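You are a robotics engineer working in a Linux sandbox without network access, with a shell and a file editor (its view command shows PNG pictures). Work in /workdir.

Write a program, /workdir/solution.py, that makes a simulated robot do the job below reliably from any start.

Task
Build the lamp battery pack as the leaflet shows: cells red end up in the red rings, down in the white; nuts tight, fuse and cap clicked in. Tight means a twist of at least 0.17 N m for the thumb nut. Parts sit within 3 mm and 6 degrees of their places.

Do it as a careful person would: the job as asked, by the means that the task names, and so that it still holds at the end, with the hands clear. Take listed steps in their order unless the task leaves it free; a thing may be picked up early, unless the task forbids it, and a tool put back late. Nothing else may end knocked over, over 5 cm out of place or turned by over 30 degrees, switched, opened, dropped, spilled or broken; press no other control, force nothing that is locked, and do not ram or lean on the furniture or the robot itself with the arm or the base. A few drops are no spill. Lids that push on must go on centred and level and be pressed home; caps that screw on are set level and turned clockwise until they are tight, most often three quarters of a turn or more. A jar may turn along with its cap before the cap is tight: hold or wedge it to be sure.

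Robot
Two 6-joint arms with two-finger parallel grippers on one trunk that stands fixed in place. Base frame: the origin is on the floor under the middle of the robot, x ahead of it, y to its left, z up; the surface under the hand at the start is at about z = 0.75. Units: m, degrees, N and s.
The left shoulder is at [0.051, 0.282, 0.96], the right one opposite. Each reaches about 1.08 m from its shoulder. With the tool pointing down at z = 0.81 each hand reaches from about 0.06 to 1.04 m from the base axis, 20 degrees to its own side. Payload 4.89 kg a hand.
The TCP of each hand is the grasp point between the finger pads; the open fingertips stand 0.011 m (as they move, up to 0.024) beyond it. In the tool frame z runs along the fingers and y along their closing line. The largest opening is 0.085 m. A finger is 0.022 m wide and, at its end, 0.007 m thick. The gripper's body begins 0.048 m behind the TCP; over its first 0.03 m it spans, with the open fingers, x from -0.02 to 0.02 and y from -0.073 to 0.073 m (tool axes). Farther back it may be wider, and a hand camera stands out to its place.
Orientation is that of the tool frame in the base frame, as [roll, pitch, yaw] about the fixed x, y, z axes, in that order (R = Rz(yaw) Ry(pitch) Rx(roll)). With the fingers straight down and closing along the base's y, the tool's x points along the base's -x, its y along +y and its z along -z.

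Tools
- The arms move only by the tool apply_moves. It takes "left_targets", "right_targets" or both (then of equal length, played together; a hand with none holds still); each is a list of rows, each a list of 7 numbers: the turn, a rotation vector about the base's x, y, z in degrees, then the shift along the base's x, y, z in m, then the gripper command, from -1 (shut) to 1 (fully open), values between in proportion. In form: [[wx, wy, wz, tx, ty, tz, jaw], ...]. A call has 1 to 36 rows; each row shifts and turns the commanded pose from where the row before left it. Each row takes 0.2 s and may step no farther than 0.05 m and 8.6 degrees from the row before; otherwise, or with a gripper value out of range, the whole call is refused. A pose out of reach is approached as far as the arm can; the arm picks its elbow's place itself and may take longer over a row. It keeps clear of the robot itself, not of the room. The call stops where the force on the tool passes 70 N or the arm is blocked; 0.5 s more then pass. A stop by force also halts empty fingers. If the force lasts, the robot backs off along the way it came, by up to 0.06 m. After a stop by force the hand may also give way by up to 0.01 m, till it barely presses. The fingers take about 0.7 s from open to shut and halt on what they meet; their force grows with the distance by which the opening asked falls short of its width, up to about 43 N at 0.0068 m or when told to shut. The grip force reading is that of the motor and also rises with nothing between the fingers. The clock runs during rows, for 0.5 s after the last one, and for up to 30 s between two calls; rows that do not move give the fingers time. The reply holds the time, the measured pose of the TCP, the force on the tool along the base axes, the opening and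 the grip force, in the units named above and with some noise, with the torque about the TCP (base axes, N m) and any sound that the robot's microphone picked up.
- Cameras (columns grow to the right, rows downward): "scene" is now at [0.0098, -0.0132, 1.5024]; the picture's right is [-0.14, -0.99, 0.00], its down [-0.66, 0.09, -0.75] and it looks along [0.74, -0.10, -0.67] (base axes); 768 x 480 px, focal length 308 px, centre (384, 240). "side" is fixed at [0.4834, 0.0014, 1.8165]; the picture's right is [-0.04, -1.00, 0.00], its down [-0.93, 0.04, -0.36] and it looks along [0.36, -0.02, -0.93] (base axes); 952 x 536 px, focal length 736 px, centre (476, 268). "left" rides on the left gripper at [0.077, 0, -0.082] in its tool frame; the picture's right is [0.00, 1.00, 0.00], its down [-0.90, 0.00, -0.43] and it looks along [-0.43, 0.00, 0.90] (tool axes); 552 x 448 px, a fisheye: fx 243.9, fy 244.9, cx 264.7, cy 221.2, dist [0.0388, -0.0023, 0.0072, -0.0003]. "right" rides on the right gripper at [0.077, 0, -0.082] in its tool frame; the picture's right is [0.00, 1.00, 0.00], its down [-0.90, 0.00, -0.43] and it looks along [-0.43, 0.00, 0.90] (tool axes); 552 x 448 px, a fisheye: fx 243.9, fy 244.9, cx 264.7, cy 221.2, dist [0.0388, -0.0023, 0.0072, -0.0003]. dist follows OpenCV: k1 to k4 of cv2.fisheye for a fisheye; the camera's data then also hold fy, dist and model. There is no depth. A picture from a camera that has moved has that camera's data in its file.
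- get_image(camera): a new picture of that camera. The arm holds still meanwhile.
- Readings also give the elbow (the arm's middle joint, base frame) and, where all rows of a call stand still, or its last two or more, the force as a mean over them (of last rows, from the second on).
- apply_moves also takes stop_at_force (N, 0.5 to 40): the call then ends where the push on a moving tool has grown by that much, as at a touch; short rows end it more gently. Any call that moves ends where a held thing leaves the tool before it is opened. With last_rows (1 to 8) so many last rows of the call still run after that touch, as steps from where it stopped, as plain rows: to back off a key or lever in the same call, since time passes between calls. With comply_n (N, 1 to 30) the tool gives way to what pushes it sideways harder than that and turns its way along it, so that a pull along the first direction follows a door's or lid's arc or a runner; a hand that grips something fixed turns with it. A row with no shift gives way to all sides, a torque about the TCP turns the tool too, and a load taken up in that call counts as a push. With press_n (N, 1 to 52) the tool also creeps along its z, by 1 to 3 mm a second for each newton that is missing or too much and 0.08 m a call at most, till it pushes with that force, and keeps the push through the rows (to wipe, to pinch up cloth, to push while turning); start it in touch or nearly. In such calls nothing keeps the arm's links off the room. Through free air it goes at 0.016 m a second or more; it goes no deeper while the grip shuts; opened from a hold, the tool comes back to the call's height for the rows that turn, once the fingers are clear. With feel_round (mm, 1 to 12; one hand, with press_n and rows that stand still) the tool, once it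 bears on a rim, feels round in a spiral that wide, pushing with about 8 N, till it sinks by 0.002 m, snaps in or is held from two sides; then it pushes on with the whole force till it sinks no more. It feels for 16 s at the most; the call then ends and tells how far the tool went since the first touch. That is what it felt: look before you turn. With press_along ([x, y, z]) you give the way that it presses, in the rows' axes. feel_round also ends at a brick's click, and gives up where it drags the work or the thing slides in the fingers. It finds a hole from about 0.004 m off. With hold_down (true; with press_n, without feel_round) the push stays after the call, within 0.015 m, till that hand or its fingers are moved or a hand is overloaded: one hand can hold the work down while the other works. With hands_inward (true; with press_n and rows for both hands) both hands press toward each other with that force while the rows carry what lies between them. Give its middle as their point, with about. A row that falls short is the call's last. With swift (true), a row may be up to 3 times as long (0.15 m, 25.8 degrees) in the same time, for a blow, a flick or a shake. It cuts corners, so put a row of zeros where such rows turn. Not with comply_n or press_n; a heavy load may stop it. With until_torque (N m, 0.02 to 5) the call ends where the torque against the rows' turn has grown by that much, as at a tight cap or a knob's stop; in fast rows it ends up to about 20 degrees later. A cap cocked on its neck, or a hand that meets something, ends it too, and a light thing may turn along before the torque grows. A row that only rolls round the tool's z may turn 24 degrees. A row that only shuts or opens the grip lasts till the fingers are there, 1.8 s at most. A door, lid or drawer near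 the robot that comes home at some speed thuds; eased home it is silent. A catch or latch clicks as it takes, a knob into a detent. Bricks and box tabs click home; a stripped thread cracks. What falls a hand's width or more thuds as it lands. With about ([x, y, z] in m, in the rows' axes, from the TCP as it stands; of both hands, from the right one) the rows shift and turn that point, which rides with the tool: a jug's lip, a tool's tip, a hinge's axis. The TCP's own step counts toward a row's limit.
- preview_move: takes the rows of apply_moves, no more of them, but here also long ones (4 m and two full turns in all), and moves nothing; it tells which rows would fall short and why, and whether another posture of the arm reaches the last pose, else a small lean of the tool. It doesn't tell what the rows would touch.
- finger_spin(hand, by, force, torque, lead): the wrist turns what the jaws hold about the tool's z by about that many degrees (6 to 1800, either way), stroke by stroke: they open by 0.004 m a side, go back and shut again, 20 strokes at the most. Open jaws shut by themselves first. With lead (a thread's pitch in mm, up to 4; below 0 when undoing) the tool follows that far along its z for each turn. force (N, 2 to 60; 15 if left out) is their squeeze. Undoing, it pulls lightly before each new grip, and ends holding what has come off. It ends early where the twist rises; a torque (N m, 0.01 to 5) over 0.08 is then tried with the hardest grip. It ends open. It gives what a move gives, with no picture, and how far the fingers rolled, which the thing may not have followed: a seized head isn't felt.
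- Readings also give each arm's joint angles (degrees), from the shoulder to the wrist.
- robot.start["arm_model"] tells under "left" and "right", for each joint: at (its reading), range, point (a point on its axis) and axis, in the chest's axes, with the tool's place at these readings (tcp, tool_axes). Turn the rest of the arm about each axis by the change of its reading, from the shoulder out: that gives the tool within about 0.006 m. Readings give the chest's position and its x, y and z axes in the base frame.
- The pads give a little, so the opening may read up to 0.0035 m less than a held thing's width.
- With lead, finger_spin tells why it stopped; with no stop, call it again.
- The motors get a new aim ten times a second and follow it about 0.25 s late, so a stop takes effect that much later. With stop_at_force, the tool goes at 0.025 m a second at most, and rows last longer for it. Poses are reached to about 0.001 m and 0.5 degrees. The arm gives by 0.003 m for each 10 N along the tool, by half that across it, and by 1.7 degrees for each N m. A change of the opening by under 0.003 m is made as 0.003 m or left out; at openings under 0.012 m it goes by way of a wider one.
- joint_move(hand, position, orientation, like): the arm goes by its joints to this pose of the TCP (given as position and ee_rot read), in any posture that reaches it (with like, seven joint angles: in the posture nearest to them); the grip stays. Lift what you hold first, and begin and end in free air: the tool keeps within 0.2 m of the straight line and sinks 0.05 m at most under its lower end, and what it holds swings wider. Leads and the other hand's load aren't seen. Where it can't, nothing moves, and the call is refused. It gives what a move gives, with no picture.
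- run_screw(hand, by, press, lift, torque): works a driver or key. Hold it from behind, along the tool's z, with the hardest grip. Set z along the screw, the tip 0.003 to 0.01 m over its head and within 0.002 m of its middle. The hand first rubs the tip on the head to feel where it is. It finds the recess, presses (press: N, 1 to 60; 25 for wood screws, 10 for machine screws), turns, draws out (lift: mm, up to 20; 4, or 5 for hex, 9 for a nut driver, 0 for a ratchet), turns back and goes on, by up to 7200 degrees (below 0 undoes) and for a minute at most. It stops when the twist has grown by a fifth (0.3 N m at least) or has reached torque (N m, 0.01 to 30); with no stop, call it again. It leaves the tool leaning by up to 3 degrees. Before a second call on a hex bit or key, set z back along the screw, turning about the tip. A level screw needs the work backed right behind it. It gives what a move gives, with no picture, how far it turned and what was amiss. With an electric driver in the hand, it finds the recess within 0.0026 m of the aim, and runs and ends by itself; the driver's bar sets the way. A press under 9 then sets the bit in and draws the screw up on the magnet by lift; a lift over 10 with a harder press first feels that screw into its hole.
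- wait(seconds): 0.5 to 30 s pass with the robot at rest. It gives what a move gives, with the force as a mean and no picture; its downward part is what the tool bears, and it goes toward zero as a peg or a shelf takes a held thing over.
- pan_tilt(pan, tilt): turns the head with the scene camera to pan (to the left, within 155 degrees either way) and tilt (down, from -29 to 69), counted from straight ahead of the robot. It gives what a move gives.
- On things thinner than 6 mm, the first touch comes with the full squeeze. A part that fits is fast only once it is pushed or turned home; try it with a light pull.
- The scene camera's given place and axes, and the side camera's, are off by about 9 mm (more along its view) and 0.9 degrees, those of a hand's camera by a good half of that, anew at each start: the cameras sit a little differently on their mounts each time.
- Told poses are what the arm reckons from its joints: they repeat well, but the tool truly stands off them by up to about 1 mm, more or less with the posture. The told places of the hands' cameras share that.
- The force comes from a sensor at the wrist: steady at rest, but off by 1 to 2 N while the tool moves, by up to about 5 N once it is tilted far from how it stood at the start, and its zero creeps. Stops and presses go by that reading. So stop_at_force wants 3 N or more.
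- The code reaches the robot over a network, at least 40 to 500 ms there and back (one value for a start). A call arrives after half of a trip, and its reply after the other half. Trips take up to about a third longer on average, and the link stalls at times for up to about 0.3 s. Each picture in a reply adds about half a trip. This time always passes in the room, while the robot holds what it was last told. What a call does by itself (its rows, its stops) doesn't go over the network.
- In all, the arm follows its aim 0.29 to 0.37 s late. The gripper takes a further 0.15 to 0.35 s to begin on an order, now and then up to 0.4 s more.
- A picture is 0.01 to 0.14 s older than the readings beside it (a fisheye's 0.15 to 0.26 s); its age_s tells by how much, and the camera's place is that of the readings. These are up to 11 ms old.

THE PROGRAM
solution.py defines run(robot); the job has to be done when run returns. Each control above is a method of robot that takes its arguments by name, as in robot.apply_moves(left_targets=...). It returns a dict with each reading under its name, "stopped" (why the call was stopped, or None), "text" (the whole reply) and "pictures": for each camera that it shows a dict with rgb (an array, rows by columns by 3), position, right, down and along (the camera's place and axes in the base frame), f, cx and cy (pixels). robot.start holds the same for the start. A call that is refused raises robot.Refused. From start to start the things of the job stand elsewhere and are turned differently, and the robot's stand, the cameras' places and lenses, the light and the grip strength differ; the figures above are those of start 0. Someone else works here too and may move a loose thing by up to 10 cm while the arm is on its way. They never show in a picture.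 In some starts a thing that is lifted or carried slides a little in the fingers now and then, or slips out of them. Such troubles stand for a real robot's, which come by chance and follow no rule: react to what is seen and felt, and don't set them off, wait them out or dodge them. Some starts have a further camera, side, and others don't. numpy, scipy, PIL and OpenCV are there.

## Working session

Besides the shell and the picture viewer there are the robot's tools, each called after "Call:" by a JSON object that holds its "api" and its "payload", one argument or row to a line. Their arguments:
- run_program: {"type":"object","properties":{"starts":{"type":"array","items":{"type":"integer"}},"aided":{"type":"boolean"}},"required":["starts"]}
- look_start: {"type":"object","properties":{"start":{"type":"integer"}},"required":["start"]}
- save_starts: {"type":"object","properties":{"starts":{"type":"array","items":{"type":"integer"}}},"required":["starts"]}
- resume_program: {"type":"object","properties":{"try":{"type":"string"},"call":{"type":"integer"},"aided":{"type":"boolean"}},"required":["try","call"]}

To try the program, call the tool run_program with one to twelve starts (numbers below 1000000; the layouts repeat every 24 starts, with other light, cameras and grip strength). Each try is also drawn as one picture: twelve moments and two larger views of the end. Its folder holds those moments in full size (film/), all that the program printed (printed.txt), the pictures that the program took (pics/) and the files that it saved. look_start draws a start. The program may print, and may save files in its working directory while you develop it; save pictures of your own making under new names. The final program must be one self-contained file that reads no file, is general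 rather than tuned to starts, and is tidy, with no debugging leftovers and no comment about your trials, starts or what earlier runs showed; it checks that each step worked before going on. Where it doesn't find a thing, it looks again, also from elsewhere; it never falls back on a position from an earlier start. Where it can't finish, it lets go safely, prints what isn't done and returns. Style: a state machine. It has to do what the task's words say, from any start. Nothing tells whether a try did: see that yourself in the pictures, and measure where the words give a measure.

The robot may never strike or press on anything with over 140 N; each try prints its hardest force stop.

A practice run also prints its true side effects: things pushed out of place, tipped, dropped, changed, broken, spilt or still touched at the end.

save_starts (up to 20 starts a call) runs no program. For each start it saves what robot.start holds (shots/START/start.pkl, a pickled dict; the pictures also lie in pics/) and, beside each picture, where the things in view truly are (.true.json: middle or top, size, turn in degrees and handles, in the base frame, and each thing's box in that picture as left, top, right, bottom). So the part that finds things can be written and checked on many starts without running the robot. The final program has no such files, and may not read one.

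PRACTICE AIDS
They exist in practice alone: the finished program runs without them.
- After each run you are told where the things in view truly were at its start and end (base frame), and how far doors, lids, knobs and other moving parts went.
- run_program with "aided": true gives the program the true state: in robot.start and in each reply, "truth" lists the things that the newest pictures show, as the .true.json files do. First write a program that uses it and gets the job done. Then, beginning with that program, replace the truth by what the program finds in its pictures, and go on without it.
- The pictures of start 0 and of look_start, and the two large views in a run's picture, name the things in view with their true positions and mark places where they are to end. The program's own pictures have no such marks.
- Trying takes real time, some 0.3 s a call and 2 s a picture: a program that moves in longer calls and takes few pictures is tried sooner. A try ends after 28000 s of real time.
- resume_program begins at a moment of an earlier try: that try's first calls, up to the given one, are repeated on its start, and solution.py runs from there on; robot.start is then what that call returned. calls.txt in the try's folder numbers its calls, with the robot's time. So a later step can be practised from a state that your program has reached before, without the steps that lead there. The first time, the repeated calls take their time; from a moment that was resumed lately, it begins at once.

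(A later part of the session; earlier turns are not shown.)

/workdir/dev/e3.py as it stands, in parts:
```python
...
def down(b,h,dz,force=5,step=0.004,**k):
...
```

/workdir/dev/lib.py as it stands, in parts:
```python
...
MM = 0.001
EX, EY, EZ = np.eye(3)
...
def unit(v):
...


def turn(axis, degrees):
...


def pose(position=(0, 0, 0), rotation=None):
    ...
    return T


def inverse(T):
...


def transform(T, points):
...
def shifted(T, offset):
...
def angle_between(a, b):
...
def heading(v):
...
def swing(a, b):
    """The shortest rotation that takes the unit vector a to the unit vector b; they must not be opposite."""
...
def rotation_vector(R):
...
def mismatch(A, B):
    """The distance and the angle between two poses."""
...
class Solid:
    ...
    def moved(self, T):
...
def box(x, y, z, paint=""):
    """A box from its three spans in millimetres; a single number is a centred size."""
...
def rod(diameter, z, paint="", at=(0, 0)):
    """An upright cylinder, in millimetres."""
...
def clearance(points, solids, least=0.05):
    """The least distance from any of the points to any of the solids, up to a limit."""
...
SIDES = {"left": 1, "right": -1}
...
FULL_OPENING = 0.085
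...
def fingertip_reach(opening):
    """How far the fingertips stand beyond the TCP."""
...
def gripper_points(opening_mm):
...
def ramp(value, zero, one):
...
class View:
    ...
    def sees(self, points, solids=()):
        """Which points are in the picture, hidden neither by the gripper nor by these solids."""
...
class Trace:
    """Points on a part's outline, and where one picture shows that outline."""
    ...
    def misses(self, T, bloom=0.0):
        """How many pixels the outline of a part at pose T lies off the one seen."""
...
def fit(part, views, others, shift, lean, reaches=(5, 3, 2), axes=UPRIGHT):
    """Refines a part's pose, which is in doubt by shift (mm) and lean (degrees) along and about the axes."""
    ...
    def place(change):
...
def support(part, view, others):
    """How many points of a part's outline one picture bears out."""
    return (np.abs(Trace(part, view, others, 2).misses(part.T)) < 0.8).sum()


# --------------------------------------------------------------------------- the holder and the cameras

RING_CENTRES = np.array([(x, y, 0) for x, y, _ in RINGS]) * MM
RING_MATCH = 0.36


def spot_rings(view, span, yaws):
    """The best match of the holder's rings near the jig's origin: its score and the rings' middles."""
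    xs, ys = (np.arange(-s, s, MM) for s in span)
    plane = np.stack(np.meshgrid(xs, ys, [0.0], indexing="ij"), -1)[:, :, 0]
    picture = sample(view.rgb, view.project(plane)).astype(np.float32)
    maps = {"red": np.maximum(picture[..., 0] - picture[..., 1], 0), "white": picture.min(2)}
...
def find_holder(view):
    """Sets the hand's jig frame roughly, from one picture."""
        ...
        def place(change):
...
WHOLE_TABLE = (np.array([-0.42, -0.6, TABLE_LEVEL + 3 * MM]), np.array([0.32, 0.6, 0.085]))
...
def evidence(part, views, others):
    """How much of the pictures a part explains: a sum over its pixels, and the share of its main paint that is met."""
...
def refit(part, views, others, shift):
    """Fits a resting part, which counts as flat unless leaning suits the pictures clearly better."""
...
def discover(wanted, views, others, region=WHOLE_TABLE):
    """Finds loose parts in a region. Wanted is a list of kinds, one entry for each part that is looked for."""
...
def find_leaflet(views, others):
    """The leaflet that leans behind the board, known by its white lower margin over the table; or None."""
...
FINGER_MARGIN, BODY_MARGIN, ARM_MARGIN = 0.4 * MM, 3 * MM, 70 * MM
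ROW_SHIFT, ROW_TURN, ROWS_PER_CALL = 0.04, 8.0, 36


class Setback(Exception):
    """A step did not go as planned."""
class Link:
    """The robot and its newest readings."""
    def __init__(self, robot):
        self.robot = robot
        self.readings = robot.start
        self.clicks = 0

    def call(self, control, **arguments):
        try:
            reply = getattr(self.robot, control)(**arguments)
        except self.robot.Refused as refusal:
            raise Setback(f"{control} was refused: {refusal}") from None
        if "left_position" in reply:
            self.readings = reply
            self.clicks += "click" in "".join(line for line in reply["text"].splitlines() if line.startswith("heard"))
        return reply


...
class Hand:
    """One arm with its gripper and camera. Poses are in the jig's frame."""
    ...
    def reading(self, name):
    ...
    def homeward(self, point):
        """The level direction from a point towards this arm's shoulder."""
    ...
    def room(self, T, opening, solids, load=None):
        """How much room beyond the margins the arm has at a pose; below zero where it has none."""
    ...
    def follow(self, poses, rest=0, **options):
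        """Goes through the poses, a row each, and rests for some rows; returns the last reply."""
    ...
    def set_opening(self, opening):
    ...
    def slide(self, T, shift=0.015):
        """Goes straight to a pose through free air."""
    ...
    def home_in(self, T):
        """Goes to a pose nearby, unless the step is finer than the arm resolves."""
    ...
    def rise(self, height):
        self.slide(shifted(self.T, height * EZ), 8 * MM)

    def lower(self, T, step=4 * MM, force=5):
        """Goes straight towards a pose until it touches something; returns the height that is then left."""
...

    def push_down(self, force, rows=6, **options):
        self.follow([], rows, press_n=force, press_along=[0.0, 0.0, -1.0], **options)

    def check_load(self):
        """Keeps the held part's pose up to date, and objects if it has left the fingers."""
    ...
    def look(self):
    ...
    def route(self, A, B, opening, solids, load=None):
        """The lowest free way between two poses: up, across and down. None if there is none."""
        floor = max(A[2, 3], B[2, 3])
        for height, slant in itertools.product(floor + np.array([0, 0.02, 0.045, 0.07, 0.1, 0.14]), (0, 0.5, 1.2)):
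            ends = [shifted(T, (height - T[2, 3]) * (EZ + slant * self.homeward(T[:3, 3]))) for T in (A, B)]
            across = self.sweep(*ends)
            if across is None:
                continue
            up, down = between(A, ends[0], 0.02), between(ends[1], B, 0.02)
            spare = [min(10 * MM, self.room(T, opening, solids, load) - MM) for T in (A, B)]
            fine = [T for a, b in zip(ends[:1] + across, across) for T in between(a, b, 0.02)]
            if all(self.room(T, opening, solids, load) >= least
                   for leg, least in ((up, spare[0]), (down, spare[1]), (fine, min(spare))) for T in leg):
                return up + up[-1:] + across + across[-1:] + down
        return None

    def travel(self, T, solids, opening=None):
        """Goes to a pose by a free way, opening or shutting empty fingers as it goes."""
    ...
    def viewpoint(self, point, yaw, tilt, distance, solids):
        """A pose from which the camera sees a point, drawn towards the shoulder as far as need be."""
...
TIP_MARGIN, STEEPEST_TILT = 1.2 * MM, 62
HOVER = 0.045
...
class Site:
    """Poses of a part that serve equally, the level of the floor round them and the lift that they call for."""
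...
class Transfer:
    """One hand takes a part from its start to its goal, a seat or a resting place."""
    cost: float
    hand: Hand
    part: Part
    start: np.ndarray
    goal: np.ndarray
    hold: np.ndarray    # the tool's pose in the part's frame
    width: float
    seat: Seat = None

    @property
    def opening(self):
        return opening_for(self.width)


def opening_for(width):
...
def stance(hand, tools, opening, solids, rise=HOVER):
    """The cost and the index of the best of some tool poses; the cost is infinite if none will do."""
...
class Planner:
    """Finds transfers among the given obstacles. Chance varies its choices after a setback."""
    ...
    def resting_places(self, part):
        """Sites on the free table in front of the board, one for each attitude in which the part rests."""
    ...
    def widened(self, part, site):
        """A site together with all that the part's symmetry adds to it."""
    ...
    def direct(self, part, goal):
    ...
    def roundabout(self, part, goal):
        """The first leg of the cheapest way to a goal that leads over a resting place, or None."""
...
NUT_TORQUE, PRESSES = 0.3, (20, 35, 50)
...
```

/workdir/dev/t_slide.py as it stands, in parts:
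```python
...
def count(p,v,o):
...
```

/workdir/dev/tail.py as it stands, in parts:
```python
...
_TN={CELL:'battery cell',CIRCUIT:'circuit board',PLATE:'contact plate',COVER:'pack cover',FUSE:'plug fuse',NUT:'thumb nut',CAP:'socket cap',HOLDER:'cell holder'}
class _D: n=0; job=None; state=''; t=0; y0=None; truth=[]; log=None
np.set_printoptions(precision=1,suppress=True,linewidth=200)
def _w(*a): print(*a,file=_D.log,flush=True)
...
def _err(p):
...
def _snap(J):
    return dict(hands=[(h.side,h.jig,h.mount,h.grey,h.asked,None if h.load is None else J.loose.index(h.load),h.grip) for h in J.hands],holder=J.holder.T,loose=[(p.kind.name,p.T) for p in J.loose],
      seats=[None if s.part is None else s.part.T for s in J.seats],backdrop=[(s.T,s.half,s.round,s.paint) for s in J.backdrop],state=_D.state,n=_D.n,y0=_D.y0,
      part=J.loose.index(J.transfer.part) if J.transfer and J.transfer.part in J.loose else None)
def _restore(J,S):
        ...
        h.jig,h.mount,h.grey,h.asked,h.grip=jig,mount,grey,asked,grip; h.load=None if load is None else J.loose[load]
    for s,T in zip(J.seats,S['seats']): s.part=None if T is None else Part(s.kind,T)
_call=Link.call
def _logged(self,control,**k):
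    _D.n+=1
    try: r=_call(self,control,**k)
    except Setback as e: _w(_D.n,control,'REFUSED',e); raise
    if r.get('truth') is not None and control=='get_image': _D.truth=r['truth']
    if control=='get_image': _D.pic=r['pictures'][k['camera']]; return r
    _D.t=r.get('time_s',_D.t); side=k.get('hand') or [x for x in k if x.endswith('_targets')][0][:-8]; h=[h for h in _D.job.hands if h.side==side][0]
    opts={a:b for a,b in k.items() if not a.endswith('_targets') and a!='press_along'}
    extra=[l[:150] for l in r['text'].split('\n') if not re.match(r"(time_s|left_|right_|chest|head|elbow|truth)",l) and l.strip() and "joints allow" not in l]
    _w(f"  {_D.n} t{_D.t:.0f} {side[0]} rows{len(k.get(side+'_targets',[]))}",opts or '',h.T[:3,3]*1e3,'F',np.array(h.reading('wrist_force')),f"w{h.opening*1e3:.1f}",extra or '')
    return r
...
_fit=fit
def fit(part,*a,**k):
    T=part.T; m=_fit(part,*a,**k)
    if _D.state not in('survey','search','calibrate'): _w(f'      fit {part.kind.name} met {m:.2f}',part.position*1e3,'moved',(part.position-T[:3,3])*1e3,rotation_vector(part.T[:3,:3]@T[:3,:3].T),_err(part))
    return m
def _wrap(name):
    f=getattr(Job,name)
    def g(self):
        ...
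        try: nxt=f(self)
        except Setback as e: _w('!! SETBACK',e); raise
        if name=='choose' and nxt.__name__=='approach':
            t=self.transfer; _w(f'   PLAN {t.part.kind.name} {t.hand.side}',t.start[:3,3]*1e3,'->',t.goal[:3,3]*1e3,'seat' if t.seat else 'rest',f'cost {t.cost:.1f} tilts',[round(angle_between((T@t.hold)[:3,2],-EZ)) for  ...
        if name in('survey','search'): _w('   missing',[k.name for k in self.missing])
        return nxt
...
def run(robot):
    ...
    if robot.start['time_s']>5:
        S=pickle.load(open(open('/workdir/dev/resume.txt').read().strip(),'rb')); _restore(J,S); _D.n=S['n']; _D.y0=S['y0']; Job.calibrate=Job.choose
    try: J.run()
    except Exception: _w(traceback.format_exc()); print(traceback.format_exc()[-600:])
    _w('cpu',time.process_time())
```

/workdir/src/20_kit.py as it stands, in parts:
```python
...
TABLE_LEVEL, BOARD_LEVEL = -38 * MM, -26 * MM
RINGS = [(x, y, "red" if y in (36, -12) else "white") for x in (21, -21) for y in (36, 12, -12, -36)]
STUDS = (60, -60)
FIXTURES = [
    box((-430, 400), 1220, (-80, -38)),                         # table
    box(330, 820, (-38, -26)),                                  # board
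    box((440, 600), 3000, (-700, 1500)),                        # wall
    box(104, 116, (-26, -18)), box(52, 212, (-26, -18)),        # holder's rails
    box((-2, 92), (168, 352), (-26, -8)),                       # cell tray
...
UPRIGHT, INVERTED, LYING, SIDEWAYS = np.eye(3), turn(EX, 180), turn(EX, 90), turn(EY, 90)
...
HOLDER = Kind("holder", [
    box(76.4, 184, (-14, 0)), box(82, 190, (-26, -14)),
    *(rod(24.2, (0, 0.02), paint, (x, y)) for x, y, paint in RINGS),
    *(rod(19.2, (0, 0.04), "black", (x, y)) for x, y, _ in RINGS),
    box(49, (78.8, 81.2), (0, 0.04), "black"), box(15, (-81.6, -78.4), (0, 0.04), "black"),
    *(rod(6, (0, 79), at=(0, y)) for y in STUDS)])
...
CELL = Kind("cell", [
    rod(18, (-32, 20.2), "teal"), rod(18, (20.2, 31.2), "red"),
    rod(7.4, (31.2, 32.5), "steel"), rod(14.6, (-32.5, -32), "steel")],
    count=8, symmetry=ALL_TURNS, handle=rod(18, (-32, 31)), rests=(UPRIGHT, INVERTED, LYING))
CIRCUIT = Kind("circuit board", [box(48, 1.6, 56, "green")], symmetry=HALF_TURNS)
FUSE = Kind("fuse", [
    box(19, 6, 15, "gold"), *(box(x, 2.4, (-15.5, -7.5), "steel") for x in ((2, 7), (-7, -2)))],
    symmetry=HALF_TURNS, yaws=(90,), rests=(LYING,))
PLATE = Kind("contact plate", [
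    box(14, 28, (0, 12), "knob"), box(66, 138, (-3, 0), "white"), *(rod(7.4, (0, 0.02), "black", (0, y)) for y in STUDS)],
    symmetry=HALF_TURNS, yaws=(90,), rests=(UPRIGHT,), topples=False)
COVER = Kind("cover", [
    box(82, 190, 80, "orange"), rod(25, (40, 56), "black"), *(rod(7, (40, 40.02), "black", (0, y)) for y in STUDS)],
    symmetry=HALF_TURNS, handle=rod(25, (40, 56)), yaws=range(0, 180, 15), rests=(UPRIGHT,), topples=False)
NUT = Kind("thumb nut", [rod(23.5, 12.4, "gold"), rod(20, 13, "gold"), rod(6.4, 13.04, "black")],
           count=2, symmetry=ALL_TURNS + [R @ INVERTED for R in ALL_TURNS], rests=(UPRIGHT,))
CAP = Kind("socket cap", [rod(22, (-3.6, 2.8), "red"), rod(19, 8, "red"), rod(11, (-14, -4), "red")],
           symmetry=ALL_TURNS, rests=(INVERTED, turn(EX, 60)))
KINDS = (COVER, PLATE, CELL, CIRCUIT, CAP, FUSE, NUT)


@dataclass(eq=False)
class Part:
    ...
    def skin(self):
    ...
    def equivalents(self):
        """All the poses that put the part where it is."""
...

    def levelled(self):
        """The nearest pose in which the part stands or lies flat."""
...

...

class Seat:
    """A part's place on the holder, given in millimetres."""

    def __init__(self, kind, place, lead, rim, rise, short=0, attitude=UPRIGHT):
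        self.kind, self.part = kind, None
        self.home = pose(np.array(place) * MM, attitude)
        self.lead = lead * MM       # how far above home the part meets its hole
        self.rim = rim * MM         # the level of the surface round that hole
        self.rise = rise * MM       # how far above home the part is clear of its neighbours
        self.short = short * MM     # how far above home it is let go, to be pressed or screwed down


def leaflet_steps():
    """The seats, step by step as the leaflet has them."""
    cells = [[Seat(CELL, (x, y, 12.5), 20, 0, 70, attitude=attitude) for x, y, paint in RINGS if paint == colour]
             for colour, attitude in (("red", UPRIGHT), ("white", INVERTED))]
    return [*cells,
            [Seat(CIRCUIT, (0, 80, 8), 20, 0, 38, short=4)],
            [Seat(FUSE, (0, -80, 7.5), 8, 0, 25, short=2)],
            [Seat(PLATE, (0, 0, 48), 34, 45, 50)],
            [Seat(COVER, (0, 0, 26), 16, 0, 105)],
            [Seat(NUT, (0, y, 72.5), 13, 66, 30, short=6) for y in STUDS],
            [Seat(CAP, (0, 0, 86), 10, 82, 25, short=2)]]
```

View /tmp/vv.png

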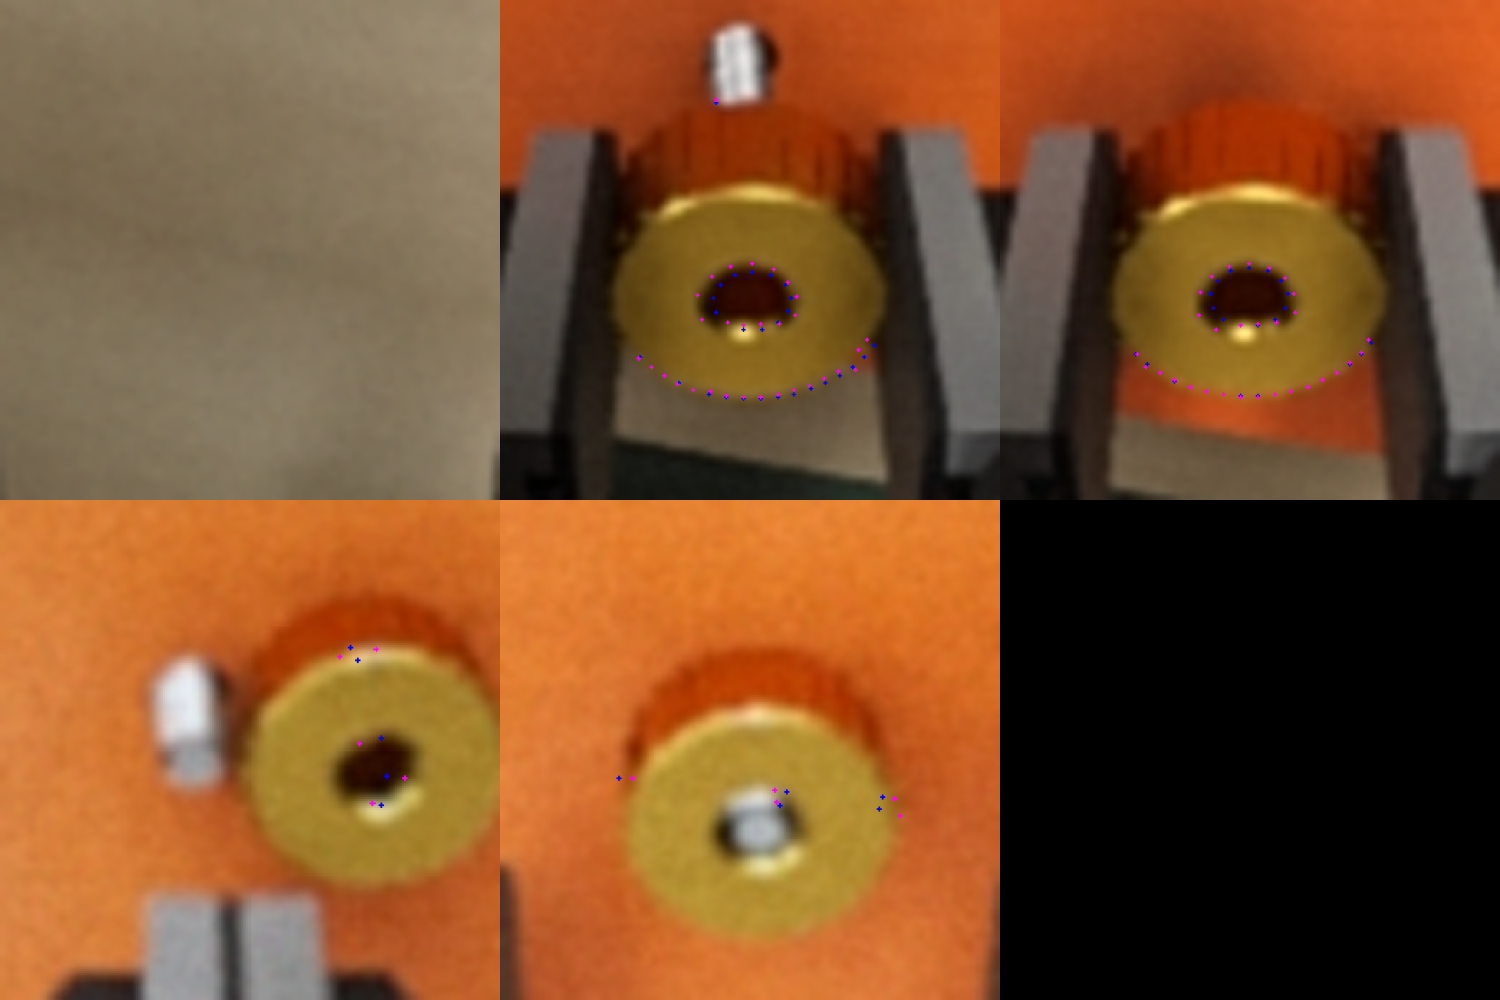

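```bash
cd /workdir
python3 - <<'E'
def sub(path,a,b,n=1):
    s=open(path).read(); assert s.count(a)>=1,(path,a); open(path,'w').write(s.replace(a,b) if n==0 else s.replace(a,b,n))
K='src/20_kit.py'
sub(K,'rod(6.4, 13.04, "black")','rod(7.6, 13.04, "black")')
sub(K,'''    def levelled(self):''','''    def nearest(self, T):
        """Of all the poses that put the part where it is, the one that is turned least from T."""
        return max(self.equivalents(), key=lambda S: np.trace(S[:3, :3].T @ T[:3, :3]))

    def levelled(self):''')
s=open(K).read(); i=s.index('class Seat:')
open(K,'w').write(s[:i]+'''class Seat:
    """A part's place on the holder or on the cover, given in millimetres."""

    def __init__(self, kind, place, lead, rim, rise, engaged=3, short=0, base=HOLDER, attitude=UPRIGHT):
        self.kind, self.base, self.home = kind, base, pose(np.array(place) * MM, attitude)
        self.lead = lead * MM       # how far above home the part meets its hole
        self.rim = rim * MM         # the level of the surface round that hole
        self.rise = rise * MM       # how far above home the part is clear of its neighbours
        self.engaged = engaged * MM     # how near home it has to come to count as being in
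        self.short = short * MM     # how far above home it is let go, to sink or be screwed down
        self.part = None
        self.fast = kind not in (*SNAPPING, NUT)

    @property
    def done(self):
        return self.part is not None and self.fast


def leaflet_steps():
    """The seats, step by step as the leaflet has them."""
    cells = [[Seat(CELL, (x, y, 12.5), 20, 0, 70, attitude=attitude) for x, y, paint in RINGS if paint == colour]
             for colour, attitude in (("red", UPRIGHT), ("white", INVERTED))]
    return [*cells,
            [Seat(CIRCUIT, (0, 80, 8), 20, 0, 38, engaged=8, short=4)],
            [Seat(FUSE, (0, -80, 7.5), 8, 0, 25, engaged=5)],
            [Seat(PLATE, (0, 0, 48), 34, 45, 50)],
            [Seat(COVER, (0, 0, 26), 16, 0, 105)],
            [Seat(NUT, (0, y, 72.5), 13, 66, 42, engaged=9, short=6) for y in STUDS],
            [Seat(CAP, (0, 0, 60), 10, 82, 32, engaged=6, base=COVER)]]


''')
sub(K,'KINDS = (COVER, PLATE, CELL, CIRCUIT, CAP, FUSE, NUT)\n','KINDS = (COVER, PLATE, CELL, CIRCUIT, CAP, FUSE, NUT)\nSNAPPING = (FUSE, CAP)\nTALLEST = 82 * MM   # the level that no loose part and no stud rises above\n')
V='src/45_vision.py'
sub(V,'''    return (np.abs(Trace(part, view, others, 2).misses(part.T)) < 0.8).sum()
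''','''    return (np.abs(Trace(part, view, others, 2).misses(part.T)) < 0.8).sum()


def track(part, view, others, usual, upset, axes=UPRIGHT):
    """A part's pose in one picture: within its usual doubt, unless one within the wider doubt suits clearly better."""
    near, far = Part(part.kind, part.T), Part(part.kind, part.T)
    fit(near, [view], others, *usual, (3, 2), axes)
    if upset:
        for reaches in ((12, 7), (4, 2)):
            fit(far, [view], others, *upset, reaches, axes)
        if support(far, view, others) > 1.3 * support(near, view, others) + 6:
            return far.T
    return near.T
''')
H='src/50_hand.py'
sub(H,'''        self.clicks = 0
''','''        self.sounds = ""
''')
sub(H,'''            self.clicks += "click" in "".join(line for line in reply["text"].splitlines() if line.startswith("heard"))
        return reply
''','''            self.sounds += "".join(line for line in reply["text"].splitlines() if line.startswith("heard"))
        return reply

    @property
    def clicked(self):
        return "snap" in self.sounds or "click" in self.sounds
''')
sub(H,'''        self.slide(shifted(self.T, height * EZ), 8 * MM)
''','''        T = shifted(self.T, height * EZ)
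        self.slide(T, 8 * MM)
        if self.T[2, 3] < T[2, 3] - 3 * MM:   # the first part of the way only eased a push
            self.slide(T, 8 * MM)
''')
sub(H,'''    def push_down(self, force, rows=6, **options):
        self.follow([], rows, press_n=force, press_along=[0.0, 0.0, -1.0], **options)
''','''    def push_down(self, force, **options):
        """Presses straight down; returns why the robot ended the push early, if it did."""
        return self.follow([], 6, press_n=force, press_along=[0.0, 0.0, -1.0], **options)["stopped"] or ""

    def press_home(self):
        """Presses ever harder until a click is heard, then eases off."""
        for force in PRESSES:
            if not self.link.clicked:
                self.push_down(force)
        self.push_down(2)
''')
sub(H,'ROW_SHIFT, ROW_TURN, ROWS_PER_CALL = 0.04, 8.0, 36\n','ROW_SHIFT, ROW_TURN, ROWS_PER_CALL = 0.04, 8.0, 36\nPRESSES = (18, 32, 50)\n')
sub(H,'''        """The lowest free way between two poses: up, across and down. None if there is none."""
        floor = max(A[2, 3], B[2, 3])
        for height, slant in itertools.product(floor + np.array([0, 0.02, 0.045, 0.07, 0.1, 0.14]), (0, 0.5, 1.2)):
''','''        """A free way between two poses: up, across and down, if possible above all loose parts. None if there is none."""
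        heights = max(A[2, 3], B[2, 3]) + np.array([0, 0.02, 0.04, 0.06, 0.08, 0.1, 0.12, 0.14])
        if np.linalg.norm((B - A)[:2, 3]) > 0.03:
            points = gripper_points(round(opening / MM))[0] if load is None else load
            safe = TALLEST - min((points @ T[2, :3]).min() for T in (A, B))
            heights = sorted(heights, key=lambda height: (height < safe, abs(height - safe)))
        for height, slant in itertools.product(heights, (0, 0.5, 1.2)):
''')
P='src/60_plan.py'
sub(P,'''    width: float
    seat: Seat = None
''','''    width: float
''')
E
cat > src/70_job.py <<'E'
# --------------------------------------------------------------------------- the job

# Viewpoints for the left hand, mirrored for the right: x, y of the point looked at; yaw, tilt, distance.
FIRST_LOOKS = [(0.68, 0.1), (0.74, -0.05), (0.62, 0.25)]
HOLDER_TOUR = [(0, 0, 0, 0, 0.16), (0, 0, 50, 0, 0.12), (0, 0, 110, 0, 0.12), (0, 0, 90, -30, 0.14),
               (0, 0, -45, 25, 0.14), (0, 0, -80, 0, 0.12), (0, 0, -150, 0, 0.12)]
TABLE_TOUR = [(-0.17, 0.1, -40, 0, 0.2), (-0.17, 0.34, 30, 0, 0.2), (0, 0.4, 80, 5, 0.2), (0.04, 0.36, -70, 0, 0.2),
              (0.17, 0.3, 10, 30, 0.2), (0.06, 0.22, 0, 10, 0.2), (0.2, 0.12, -20, 35, 0.2)]
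UNKNOWN_THINGS = box((-430, 170), 1220, (TABLE_LEVEL / MM, TALLEST / MM))
ANY_LEAFLET = box(20, 1220, (0, 302)).moved(pose((0.185, 0, TABLE_LEVEL), turn(EY, 30)))
NUT_TORQUE, NUT_PITCH = 0.3, 1.0
MOST_SETBACKS, MOST_ROUNDS, MOST_SEARCHES = 10, 30, 3   # for each part


class Job:
    """The state machine. Each state is a method that returns the next state."""

    def __init__(self, robot):
        self.link = Link(robot)
        self.hands = [Hand(self.link, side) for side in SIDES]
        self.uncalibrated = list(self.hands)
        self.steps = leaflet_steps()
        self.seats = [seat for step in self.steps for seat in step]
        self.holder = Part(HOLDER, pose())
        self.backdrop = [ANY_LEAFLET]
        self.loose, self.views = [], []
        self.hand = self.hands[0]   # the hand at work
        self.transfer = None
        self.seat = None            # the seat that is worked on; None on the way to a resting place
        self.last_seen = None       # where a missing part was last known to be
        self.setbacks = self.rounds = self.searches = self.progress = 0

    def run(self):
        state = self.calibrate
        while state:
            try:
                state = state()
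            except Setback as setback:
                print(f"Setback in {state.__name__}: {setback}")
                self.setbacks += 1
                state = self.recover if self.setbacks <= MOST_SETBACKS else self.finish

    # ---- what is known

    @property
    def pack(self):
        return [self.holder] + [seat.part for seat in self.seats if seat.part]

    @property
    def missing(self):
        known = [part.kind for part in self.loose + self.pack]
        return [kind for kind in KINDS for _ in range(kind.count - known.count(kind))]

    def obstacles(self, *but):
        parts = [part for part in self.pack + self.loose if part not in but]
        return FIXTURES + self.backdrop + [solid for part in parts for solid in part.solids()]

    def planner(self, *ignored):
        return Planner(self.hands, lambda part: self.obstacles(part, *ignored), min(1.5, 0.5 * self.setbacks), self.setbacks)

    def in_seat(self, seat, height=0.0):
        """A part as it would stand in a seat, or some way above it."""
        base = next(part for part in self.pack if part.kind is seat.base)
        return Part(seat.kind, shifted(base.T @ seat.home, height * base.axis))

    def goal_pose(self, height):
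        """The tool's pose that holds the load at some height above its seat or its resting place."""
        goal = self.transfer.goal
        goal = self.in_seat(self.seat, height).nearest(goal) if self.seat else shifted(goal, height * EZ)
        return goal @ inverse(self.hand.grip)

    def lose(self, part):
        self.loose = [other for other in self.loose if other is not part]
        for seat in self.seats:
            seat.part = None if seat.part is part else seat.part
        self.last_seen = part.position

    def cross_check(self, views):
        """Strikes out the loose parts that these pictures show to be gone."""
        for part in self.loose:
            others = self.obstacles(part)
            near = [v for v in views if np.linalg.norm(v.eye - part.position) < 0.3 and v.sees(part.skin(), others).mean() > 0.5]
            if len(near) > 1 and max(evidence(part, [view], others)[1] for view in near) < 0.15:
                self.lose(part)

    def locate_pack(self, view):
        """Measures the pack, which has some play in its rails; under the cover the studs show where the holder is."""
        usual, upset, moving = ((1.2, 1.2, 0.5), (0.05, 0.05, 0.8)), ((6, 6, 2), (2, 1, 3)), self.pack
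        for anchor in [part for part in self.pack if part.kind is COVER] + [self.holder]:
            change = track(anchor, view, self.obstacles(anchor), usual, upset) @ inverse(anchor.T)
            for part in moving:
                part.T = change @ part.T
            upset, moving = None, [part for part in moving if part.kind not in (COVER, CAP)]

    def locate_load(self, view):
        """Measures the held part, which may have slid or turned between the pads."""
        hand, part = self.hand, self.hand.load
        twist = 1.0 if part.kind is COVER else 0.3
        usual, upset = ((0.6, 0.15, 0.4), (0.3, 0.7, twist)), ((3, 0.15, 3), (0.3, 8, 4 * twist))
        edge_on = part.kind is CIRCUIT
        part.T = track(part, view, self.obstacles(part), usual, None if edge_on else upset, hand.T[:3, :3])
        hand.grip = inverse(hand.T) @ part.T

    # ---- moves that several states share

    def park(self, hand):
        T = inverse(hand.jig) @ pose((0.4, 0.5 * hand.sign, 1.08), tool_rotation(0))
        if mismatch(hand.T, T)[0] > 0.03:
            hand.travel(T, self.obstacles())

    def take_turn(self, hand):
        """Makes a hand the one at work, and takes the other out of its way."""
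        self.hand = hand
        for other in self.hands:
            if other is not hand:
                self.park(other)

    def tour(self, hand, stops):
        """Pictures from some viewpoints, of which those out of reach are left out."""
        self.take_turn(hand)
        views = []
        for x, y, yaw, tilt, distance in stops:
            point = np.array([x, y * hand.sign, BOARD_LEVEL if x or y else 0])
            T = hand.viewpoint(point, yaw * hand.sign, tilt, distance, self.obstacles() + [UNKNOWN_THINGS])
            if T is not None:
                if hand.T[2, 3] < 0.11:
                    hand.travel(shifted(hand.T, (0.13 - hand.T[2, 3]) * (EZ + 0.3 * hand.homeward(hand.T[:3, 3]))), self.obstacles())
                hand.travel(T, self.obstacles() + [UNKNOWN_THINGS], FULL_OPENING)
                views.append(hand.look())
        return views

    def align(self, height):
        """Measures the load and the pack in one picture, and brings the load over its seat."""
        hand, seat = self.hand, self.seat
        view = hand.look()
        self.locate_load(view)
        self.locate_pack(view)
        if hand.room(self.goal_pose(seat.engaged - MM), hand.opening, self.obstacles(hand.load)) < -2 * MM:
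            raise Setback(f"the {seat.kind.name} can't be fitted as it now lies in the fingers")
        hand.home_in(self.goal_pose(height))

    def enter(self, radius):
        """Lowers the load into its seat, feeling round for the hole where it meets the rim; tells whether it is in."""
        hand, seat = self.hand, self.seat
        hand.lower(self.goal_pose(seat.short - 3 * MM), 1.5 * MM)
        touched, held = hand.T, False
        if touched[2, 3] - self.goal_pose(0)[2, 3] > seat.engaged:
            held = "two sides" in hand.push_down(10, feel_round=radius)
            hand.check_load()
        if seat.kind in SNAPPING and self.link.clicked:
            return True
        beside = np.linalg.norm((hand.T - touched)[:2, 3]) > (radius + 2) * MM
        return not beside and (hand.T[2, 3] - self.goal_pose(0)[2, 3] < seat.engaged or held and seat.kind in SNAPPING)

    def come_above(self, tool_sets, opening):
        """Brings a hand above one of the tool poses, from the earliest set that a hand can reach, and returns that pose."""
        for tools, hand in itertools.product(tool_sets, sorted(self.hands, key=lambda hand: hand is not self.hand)):
            k = stance(hand, tools, opening, self.obstacles(self.seat.part), 0.03)[1]
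            if k is not None:
                self.take_turn(hand)
                hand.travel(shifted(tools[k], 0.03 * EZ), self.obstacles(), opening)
                before = self.in_seat(self.seat).position
                self.locate_pack(hand.look())
                return shifted(tools[k], self.in_seat(self.seat).position - before)
        raise Setback(f"no hand reaches the {self.seat.kind.name}")

    # ---- the states

    def calibrate(self):
        """Finds the holder with a hand's camera, calibrates the camera on it and looks over that side of the table."""
        hand = self.uncalibrated[0]
        self.take_turn(hand)
        for x, y in FIRST_LOOKS:
            T = inverse(hand.jig) @ pose((x, y * hand.sign, 0.98), tool_rotation(0, 10))
            hand.travel(T, self.obstacles() + [UNKNOWN_THINGS], FULL_OPENING)
            if find_holder(hand.look()):
                break
        else:
            raise Setback("the holder is not in sight")
        views = self.tour(hand, [(x, y, yaw + 12 * self.setbacks, *rest) for x, y, yaw, *rest in HOLDER_TOUR])
        if not calibrate(hand, views):
            raise Setback(f"the {hand.side} camera's pictures of the holder disagree")
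        self.views += views + self.tour(hand, TABLE_TOUR)
        self.uncalibrated.remove(hand)
        return self.calibrate if self.uncalibrated else self.survey

    def survey(self):
        """Finds the leaflet and all the loose parts in pictures of the whole table."""
        views, self.views, self.loose = self.views, [], []
        if self.backdrop[0] is ANY_LEAFLET and (leaflet := find_leaflet(views, FIXTURES + self.holder.solids())):
            self.backdrop = leaflet.solids()
        self.loose = discover(self.missing, views, self.obstacles())
        return self.choose

    def search(self):
        """Looks for missing parts: first about the place where one was last seen, then everywhere."""
        if self.last_seen is None:
            self.searches += 1
            shift, self.views = 0.04 * (self.searches - 2), []
            for hand in self.hands:
                stops = [(x + shift, y + shift, yaw + 20 * self.searches, *rest) for x, y, yaw, *rest in TABLE_TOUR]
                self.views += self.tour(hand, HOLDER_TOUR[::3] + stops)
            return self.survey
        spot, self.last_seen = self.last_seen, None
        hand = min(self.hands, key=lambda hand: np.linalg.norm(hand.shoulder - spot))
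        outward, tilt = heading(-hand.homeward(spot)) * hand.sign, 30 * ramp(spot[0], -0.05, 0.2)
        views = self.tour(hand, [(spot[0], spot[1] * hand.sign + 1e-6, outward + yaw, tilt + more, 0.19)
                                 for yaw, more in ((-100, -tilt), (-45, 10), (0, 0), (45, 10), (100, -tilt))])
        self.cross_check(views)
        self.last_seen = None
        region = np.clip([spot - (0.16, 0.16, 1), spot + (0.16, 0.16, 1)], *WHOLE_TABLE)
        self.loose += discover(self.missing, views, self.obstacles(), region)
        return self.choose

    def choose(self):
        """Decides what comes next in the leaflet's first unfinished step."""
        done = sum(seat.done for seat in self.seats)
        if done > self.progress:
            self.progress, self.setbacks, self.rounds = done, 0, 0
        self.rounds += 1
        seats = next(filter(None, ([seat for seat in step if not seat.done] for step in self.steps)), None)
        if seats is None or self.rounds > MOST_ROUNDS:
            return self.finish
        if not self.missing:
            self.searches = 0
        elif self.searches < MOST_SEARCHES:
            return self.search
        kind = seats[0].kind
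        parts = sorted((part for part in self.loose if part.kind is kind), key=lambda part: np.linalg.norm(part.position))
        for self.seat in seats:
            if self.seat.part:
                return self.tighten if kind is NUT else self.press
            for part in parts:   # one that was in doubt may have been found in its seat after all
                distance, angle = mismatch(part.T, self.in_seat(self.seat).nearest(part.T))
                if distance < self.seat.engaged and angle < 12:
                    self.loose.remove(part)
                    self.seat.part = part
                    return self.choose
        if not parts:
            print(f"No {kind.name} was found.")
            return self.finish
        homes = [self.in_seat(seat, seat.short) for seat in seats]
        self.transfer = self.plan(parts, Site([T for home in homes for T in home.equivalents()], seats[0].rim, seats[0].rise - seats[0].short))
        self.seat = next((seat for seat, home in zip(seats, homes) if mismatch(home.T, self.transfer.goal)[0] < MM), None)
        self.transfer.part.T = self.transfer.start
        return self.approach

    def plan(self, parts, goal):
        """A transfer that brings one of the parts to the goal, or nearer to it, or clears the way for that."""
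        planner = self.planner()
        for upset in range(3):   # the parts that need the least turning over come first
            batch = [part for part in parts if round(1 - part.axis @ goal.poses[0][:3, 2]) == upset]
            for way, part in itertools.product((planner.direct, planner.roundabout), batch):
                if transfer := way(part, goal):
                    return transfer
        for part in parts:
            def nearness(other):
                return clearance(np.array([part.position, goal.poses[0][:3, 3]]), other.solids(), 1) - other.kind.radius

            for other in sorted((other for other in self.loose if other is not part), key=nearness)[:3]:
                without = self.planner(other)
                if (without.direct(part, goal) or without.roundabout(part, goal)) and (transfer := planner.aside(other)):
                    return transfer
        raise Setback(f"no way to fit a {parts[0].kind.name}")

    def approach(self):
        """Measures the part from two sides, ending right above it."""
        transfer = self.transfer
        hand, part, solids = transfer.hand, transfer.part, self.obstacles()
        self.take_turn(hand)
        hover = shifted(part.T @ transfer.hold, HOVER * EZ)
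        rolled = (shifted(hover, up * EZ) @ pose(rotation=turn(EZ, sign * roll))
                  for roll in (85, 60, 40) for up in (0.01, 0.03) for sign in (1, -1))
        views = []
        for T in [*itertools.islice((T for T in rolled if hand.room(T, transfer.opening, solids) > 0.012), 1), hover]:
            hand.travel(T, solids, transfer.opening)
            views.append(hand.look())
        self.cross_check(views)
        others = self.obstacles(part)
        if refit(part, views, others, 3) < 0.4 or fit(Part(part.kind, part.T), views[-1:], others, 1, 1) < 0.25:
            self.lose(part)
        distance, angle = mismatch(part.T, transfer.start)
        if self.missing and self.searches < MOST_SEARCHES or part not in self.loose or distance > 4 * MM or angle > 6:
            raise Setback(f"things are not where they were round the {part.kind.name}")
        self.views = views
        return self.grasp

    def grasp(self):
        """Lowers the fingers round the part, looks once more, shuts them and lifts it clear."""
        transfer, hand, part = self.transfer, self.hand, self.transfer.part
        hand.home_in(shifted(part.T @ transfer.hold, HOVER * EZ))
        left = hand.lower(part.T @ transfer.hold)
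        if left > 3 * MM:
            self.lose(part)
            raise Setback(f"the fingers met something on their way down to the {part.kind.name}")
        view = hand.look()
        if fit(Part(part.kind, part.T), [view], self.obstacles(part), 1, 1) < 0.25:
            self.lose(part)
            raise Setback(f"the {part.kind.name} is not between the fingers")
        fit(part, self.views + [view], self.obstacles(part), 1, (0.3, 0.3, 1) if part.lean < 2 else 2, (3, 2))
        target = part.T @ transfer.hold
        hand.home_in(shifted(target, max(0, hand.T[2, 3] - target[2, 3]) * EZ) if left > MM else target)

        hand.set_opening(0)
        if abs(hand.opening - transfer.width) > min(2.5 * MM, 0.7 * transfer.width):
            hand.set_opening(transfer.opening)
            self.lose(part)
            raise Setback(f"the fingers missed the {part.kind.name}")
        hand.load, hand.pinched, hand.grip = part, hand.opening, squared(part.kind, inverse(hand.T) @ part.T)
        hand.rise(0.035)
        return self.carry

    def carry(self):
        """Takes the load to a place above its goal."""
        self.locate_load(self.hand.look())
        self.hand.travel(self.goal_pose(self.seat.rise if self.seat else 0.02), self.obstacles(self.hand.load))
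        return self.insert if self.seat else self.set_down

    def set_down(self):
        """Lowers the load onto its resting place until the table bears it."""
        self.locate_load(self.hand.look())
        self.hand.home_in(self.goal_pose(10 * MM))
        self.hand.lower(self.goal_pose(-5 * MM), 1.2 * MM, 3.5)
        return self.release

    def insert(self):
        """Brings the load into its seat, and presses a snapping part home."""
        hand, seat = self.hand, self.seat
        self.link.sounds = ""
        for radius in (2, 3, 4, 5):
            self.align(seat.rise)
            if hand.lower(self.goal_pose(seat.lead + 6 * MM)) < 2 * MM:
                self.align(seat.lead + 4 * MM)
                if self.enter(radius):
                    if seat.kind in SNAPPING and not self.link.clicked:
                        hand.press_home()
                    return self.release
            hand.rise(self.goal_pose(seat.rise)[2, 3] - hand.T[2, 3])
        raise Setback(f"the {seat.kind.name} does not go into its seat")

    def release(self):
        """Opens the fingers and draws them off upwards."""
        hand, part, seat = self.hand, self.hand.load, self.seat
        hand.load = None
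        hand.set_opening(self.transfer.opening)
        if seat:
            self.loose.remove(part)
            seat.part, seat.fast = part, self.link.clicked if part.kind in SNAPPING else part.kind is not NUT
        hand.rise(0.03)
        return self.verify if seat else self.choose

    def verify(self):
        """Checks in a picture that the part is in its seat."""
        seat, part, view = self.seat, self.seat.part, self.hand.look()
        self.locate_pack(view)
        leeway = 0 if seat.fast else seat.engaged / 2
        part.T = expected = self.in_seat(seat, leeway).nearest(part.T)
        met = fit(part, [view], self.obstacles(part), (1, 1, 1 + leeway / MM), 1.5)
        if met < 0.25 or mismatch(part.T, expected)[0] > 2.5 * MM + leeway:
            self.lose(part)
            raise Setback(f"the {part.kind.name} is not seen in its seat")
        part.T = expected
        return self.choose

    def press(self):
        """Presses the fuse or the cap with shut fingertips until it clicks."""
        seat = self.seat
        top = self.in_seat(seat).position + seat.kind.skin[:, 2].max() * EZ
        T = self.come_above(([pose(top + aside * R[:, 0] - fingertip_reach(0) * R[:, 2], R)
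                              for R in (tool_rotation(yaw, tilt) for yaw in range(0, 360, 30))]
                             for tilt in (0, 8, 16) for aside in (0, 6 * MM, -6 * MM)), 0.0)
        self.link.sounds = ""
        self.hand.home_in(shifted(T, 0.015 * EZ))
        self.hand.lower(shifted(T, -3 * MM * EZ), 2 * MM)
        self.hand.press_home()
        seat.fast = self.link.clicked or abs(self.hand.T[2, 3] - T[2, 3]) < 2 * MM
        self.hand.rise(0.035)
        return self.verify

    def tighten(self):
        """Spins a nut down its stud until it is tight. That may ease the other nut, which is then tried again."""
        seat, width = self.seat, 2 * NUT.main.half[0]
        tcp = self.in_seat(seat).position + (fingertip_reach(width) - 2 * MM) * EZ
        T = self.come_above([[pose(tcp, tool_rotation(yaw)) for yaw in range(0, 360, 30)]], opening_for(width))
        hand, rolled = self.hand, 0.0
        hand.home_in(shifted(T, 0.025 * EZ))
        if hand.lower(T) < 3 * MM:
            for _ in range(6):
                reply = self.link.call("finger_spin", hand=hand.side, by=1800, torque=NUT_TORQUE, lead=NUT_PITCH)
                rolled += float(reply["fingers rolled"])
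                hand.asked = opening_for(width)
                if reply["stopped"]:
                    seat.fast = "torque asked for" in reply["stopped"]
                    break
                hand.home_in(shifted(hand.T, (T - hand.T)[2, 3] * EZ))
        hand.set_opening(opening_for(width))
        hand.rise(0.03)
        if not seat.fast:
            self.lose(seat.part)
            raise Setback("the thumb nut does not get tight")
        for other in self.seats:
            if other.kind is NUT and other is not seat and rolled > 360:
                other.fast = False
        return self.verify

    def recover(self):
        """Takes stock after a setback: a part that has fallen is looked for, one that is still held is put down."""
        hand = self.hand
        if self.uncalibrated:
            return self.calibrate
        if hand.load is not None:
            hand.follow([], rest=3)
            if not hand.emptied:
                return self.stow
            self.lose(hand.load)
            hand.load = None
        if hand.room(hand.T, hand.opening, self.obstacles()) < 5 * MM or hand.T[2, 3] < 0.04:
            hand.rise(0.04)
        return self.choose

    def stow(self):
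        """Carries a load that can't be fitted as it is held to a resting place, or back to where it was taken."""
        transfer, hand, part, planner = self.transfer, self.hand, self.hand.load, self.planner()
        hand.rise(0.03)
        transfer.goal, self.seat = transfer.start, None
        for rest in planner.resting_places(part):
            poses = [T for T in planner.widened(part, rest).poses if angle_between((T @ inverse(hand.grip))[:3, 2], -EZ) < STEEPEST_TILT]
            k = stance(hand, [shifted(T, 2 * MM * EZ) @ inverse(hand.grip) for T in poses], transfer.opening, self.obstacles(part))[1]
            if k is not None:
                transfer.goal = poses[k]
                break
        return self.carry

    def finish(self):
        """Lets go of what is still held, takes the hands clear and reports."""
        for hand in sorted(self.hands, key=lambda hand: hand is not self.hand):
            try:
                if hand.load is not None:
                    hand.load = None
                    hand.lower(shifted(hand.T, (TABLE_LEVEL - hand.T[2, 3]) * EZ))
                    hand.set_opening(opening_for(hand.pinched))
                    hand.rise(0.05)
                self.park(hand)
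            except Setback as setback:
                print(f"The {hand.side} hand stays where it is: {setback}")
        undone = [seat.kind.name for seat in self.seats if not seat.done]
        print("Not done: " + ", ".join(undone) if undone else "The pack is complete.")


def squared(kind, grip):
    """A part's pose in the tool's frame once the shutting pads have centred and squared its handle."""
    closing = grip[1, :3] * (1, 1, 0)
    closing = unit(closing if kind.handle.round else closing.round())
    grip = pose(rotation=swing(grip[:3, :3] @ closing, EY)) @ grip
    return shifted(grip, -transform(grip, kind.handle.T[:3, 3])[1] * EY)


def run(robot):
    Job(robot).run()
E
python3 - <<'E'
def sub(path,a,b,n=1):
    s=open(path).read(); assert s.count(a)>=1,(path,a); open(path,'w').write(s.replace(a,b) if n==0 else s.replace(a,b,n))
T='/workdir/dev/tail.py'
sub(T,"seats=[None if s.part is None else s.part.T for s in J.seats],","seats=[None if s.part is None else s.part.T for s in J.seats],fast=[s.fast for s in J.seats],")
sub(T,"    for s,T in zip(J.seats,S['seats']): s.part=None if T is None else Part(s.kind,T)\n","    for s,T in zip(J.seats,S['seats']): s.part=None if T is None else Part(s.kind,T)\n    for s,f in zip(J.seats,S.get('fast',[])): s.fast=f\n")
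sub(T,"'seat' if t.seat else 'rest'","'seat' if self.seat else 'rest'")
sub(T,"        except Setback as e: _w('!! SETBACK',e); raise\n","""        except Setback as e:
            _w('!! SETBACK',e); _D.sb+=1
            if _D.sb>_MAXSB: raise RuntimeError('dev: too many setbacks')
            raise
        if _D.t-_D.t0>_MAXT: raise RuntimeError('dev: too long')
""")
sub(T,"class _D: n=0;","_MAXSB,_MAXT=5,2000\nclass _D: sb=0; t0=0; n=0;")
sub(T,"_D.n=S['n'];","_D.n=S['n']; _D.t=_D.t0=robot.start['time_s'];")
sub(T,"print(traceback.format_exc()[-600:])","print(traceback.format_exc()[-300:])")
sub(T,"""    extra=[l[:150] for l""","""    if control=='finger_spin': _w('keys',{a:b for a,b in r.items() if not re.match(r'(time_s|left_|right_|chest|head|elbow|truth|text|pictures)',a)},'torque',h.reading('torque'))
    extra=[re.sub(r'stopped in row (\\d+) \\(\\w+ hand\\): the force on the tool changed.*',r'TOUCH \\1',l).replace(' tool went since the first touch','').replace('; the commanded pose is now the measured one','')[:150] for l""")
sub(T,"opts={a:b for a,b","opts={a.replace('stop_at_force','sf'):b for a,b")
sub(T,"""    T=part.T; m=_fit(part,*a,**k)
    if _D.state not in('survey','search','calibrate'):""","""    T=part.T; m=_fit(part,*a,**k)
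    if _D.state not in('survey','search','calibrate') and not _D.quiet:""")
sub(T,"def _wrap(name):","""_track=track
def track(part,view,others,*a,**k):
    _D.quiet=True; T=_track(part,view,others,*a,**k); _D.quiet=False; q=Part(part.kind,T)
    _w(f'      track {part.kind.name} sup {support(part,view,others)}>{support(q,view,others)}',q.position*1e3,'moved',(q.position-part.position)*1e3,rotation_vector(T[:3,:3]@part.T[:3,:3].T),_err(q)); return T
def _wrap(name):""")
sub(T,"class _D: sb=0;","class _D: quiet=False; sb=0;")
E
./build.sh dev/tail.py; python3 -m pyflakes dev/lib.py 2>&1 | head; cat dev/t_plan.py dev/fake.py
```

```text
1849 solution.py
python3.13: No module named pyflakes
from off import *
from truth import truth
NAME={'battery cell':CELL,'circuit board':CIRCUIT,'contact plate':PLATE,'pack cover':COVER,'plug fuse':FUSE,'thumb nut':NUT,'socket cap':CAP}
def parts_of(s):
    T=truth(s); y0=[t for t in T if t['name']=='contact plate'][0]['centre'][1]+0.22; P=[]
    for t in T:
        k=NAME.get(t['name'])
        if not k: continue
        R=turn(EZ,t['yaw']+90)@turn(EX,-t['tilt'])
        if k is CIRCUIT: R=np.eye(3)
        if k is CELL and t['tilt']==50: R=turn(EY,50)
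        if k is CELL and abs(t['tilt']-90)<2: R=turn(EZ,t['yaw']+180)@turn(EX,90)
        if k is FUSE: R=turn(EZ,t['yaw']+90)@turn(EX,-90)
        P.append(Part(k,pose(truthT(t,y0)-R@((k.skin.min(0)+k.skin.max(0))/2),R)))
    return y0,P
class R0:
    start={'chest position':[0,0,0.96],'left_gripper_width':0.085,'right_gripper_width':0.085}
def tilt(T): return angle_between(T[:3,2],-EZ)
if __name__=='__main__':
  for s in map(int,sys.argv[1:]):
    y0,P=parts_of(s); J=Job(R0); J.loose=P; J.backdrop=Part(LEAFLET,pose((0.2 if s==12 else 0.19,0,TABLE_LEVEL))).solids()
    for h in J.hands: h.jig=pose((0.84,y0,0.788))
    out=[]; t0=time.time()
    for n in range(40):
        try: st=J.choose()
        except Setback as e: out.append('FAIL '+str(e)); break
        if st.__name__=='finish': break
        t=J.transfer; A,B=t.start@t.hold,t.goal@t.hold
        rise=t.seat.rise-t.seat.short if t.seat else 0.02
        way=t.hand.route(shifted(A,0.035*EZ),shifted(B,rise*EZ),t.width,J.obstacles(t.part),transform(inverse(t.hold),t.part.kind.skin))
        out.append(f"{t.part.kind.name.split()[-1][:3]}{t.hand.side[0].upper()}{tilt(A):.0f}>{tilt(B):.0f}"+('' if t.seat else '*%d'%round(t.goal[2,2]))+(f"({t.cost:.1f})" if t.cost>3.5 else '')+('NOWAY' if way is None else ''))
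        t.part.T=t.goal
        if t.seat: J.loose.remove(t.part); t.seat.part=t.part; t.part.T=shifted(t.goal,-t.seat.short*EZ)
    print(s,'y%d'%round(y0*100),'%.0fs'%(time.time()-t0),' '.join(out).replace('cel',''),flush=True)
import pickle,numpy as np
from scipy.spatial.transform import Rotation as Ro
class Fake:
    """kinematic stand-in for quick checks"""
    class Refused(Exception): pass
    def __init__(s,n):
        import sys; sys.path.insert(0,'/workdir'); from truth import truth
        s.start=pickle.load(open(f'/workdir/shots/{n}/start.pkl','rb')); s.start['truth']=truth(n); s.r=dict(s.start); s.rows=0
    def get_image(s,camera): return s.start
    def apply_moves(s,**k):
        for h in('left','right'):
            for row in k.get(h+'_targets',[]):
                assert np.linalg.norm(row[:3])<=8.6 and np.linalg.norm(row[3:6])<=0.05
                s.r=dict(s.r); s.rows+=1
                s.r[h+'_position']=np.array(s.r[h+'_position'])+row[3:6]
                s.r[h+'_ee_rot']=(Ro.from_rotvec(row[:3],True)*Ro.from_euler('xyz',s.r[h+'_ee_rot'],True)).as_euler('xyz',True)
                s.r[h+'_gripper_width']=(row[6]+1)*0.0425
        s.r['stopped']=None
        return s.r
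```

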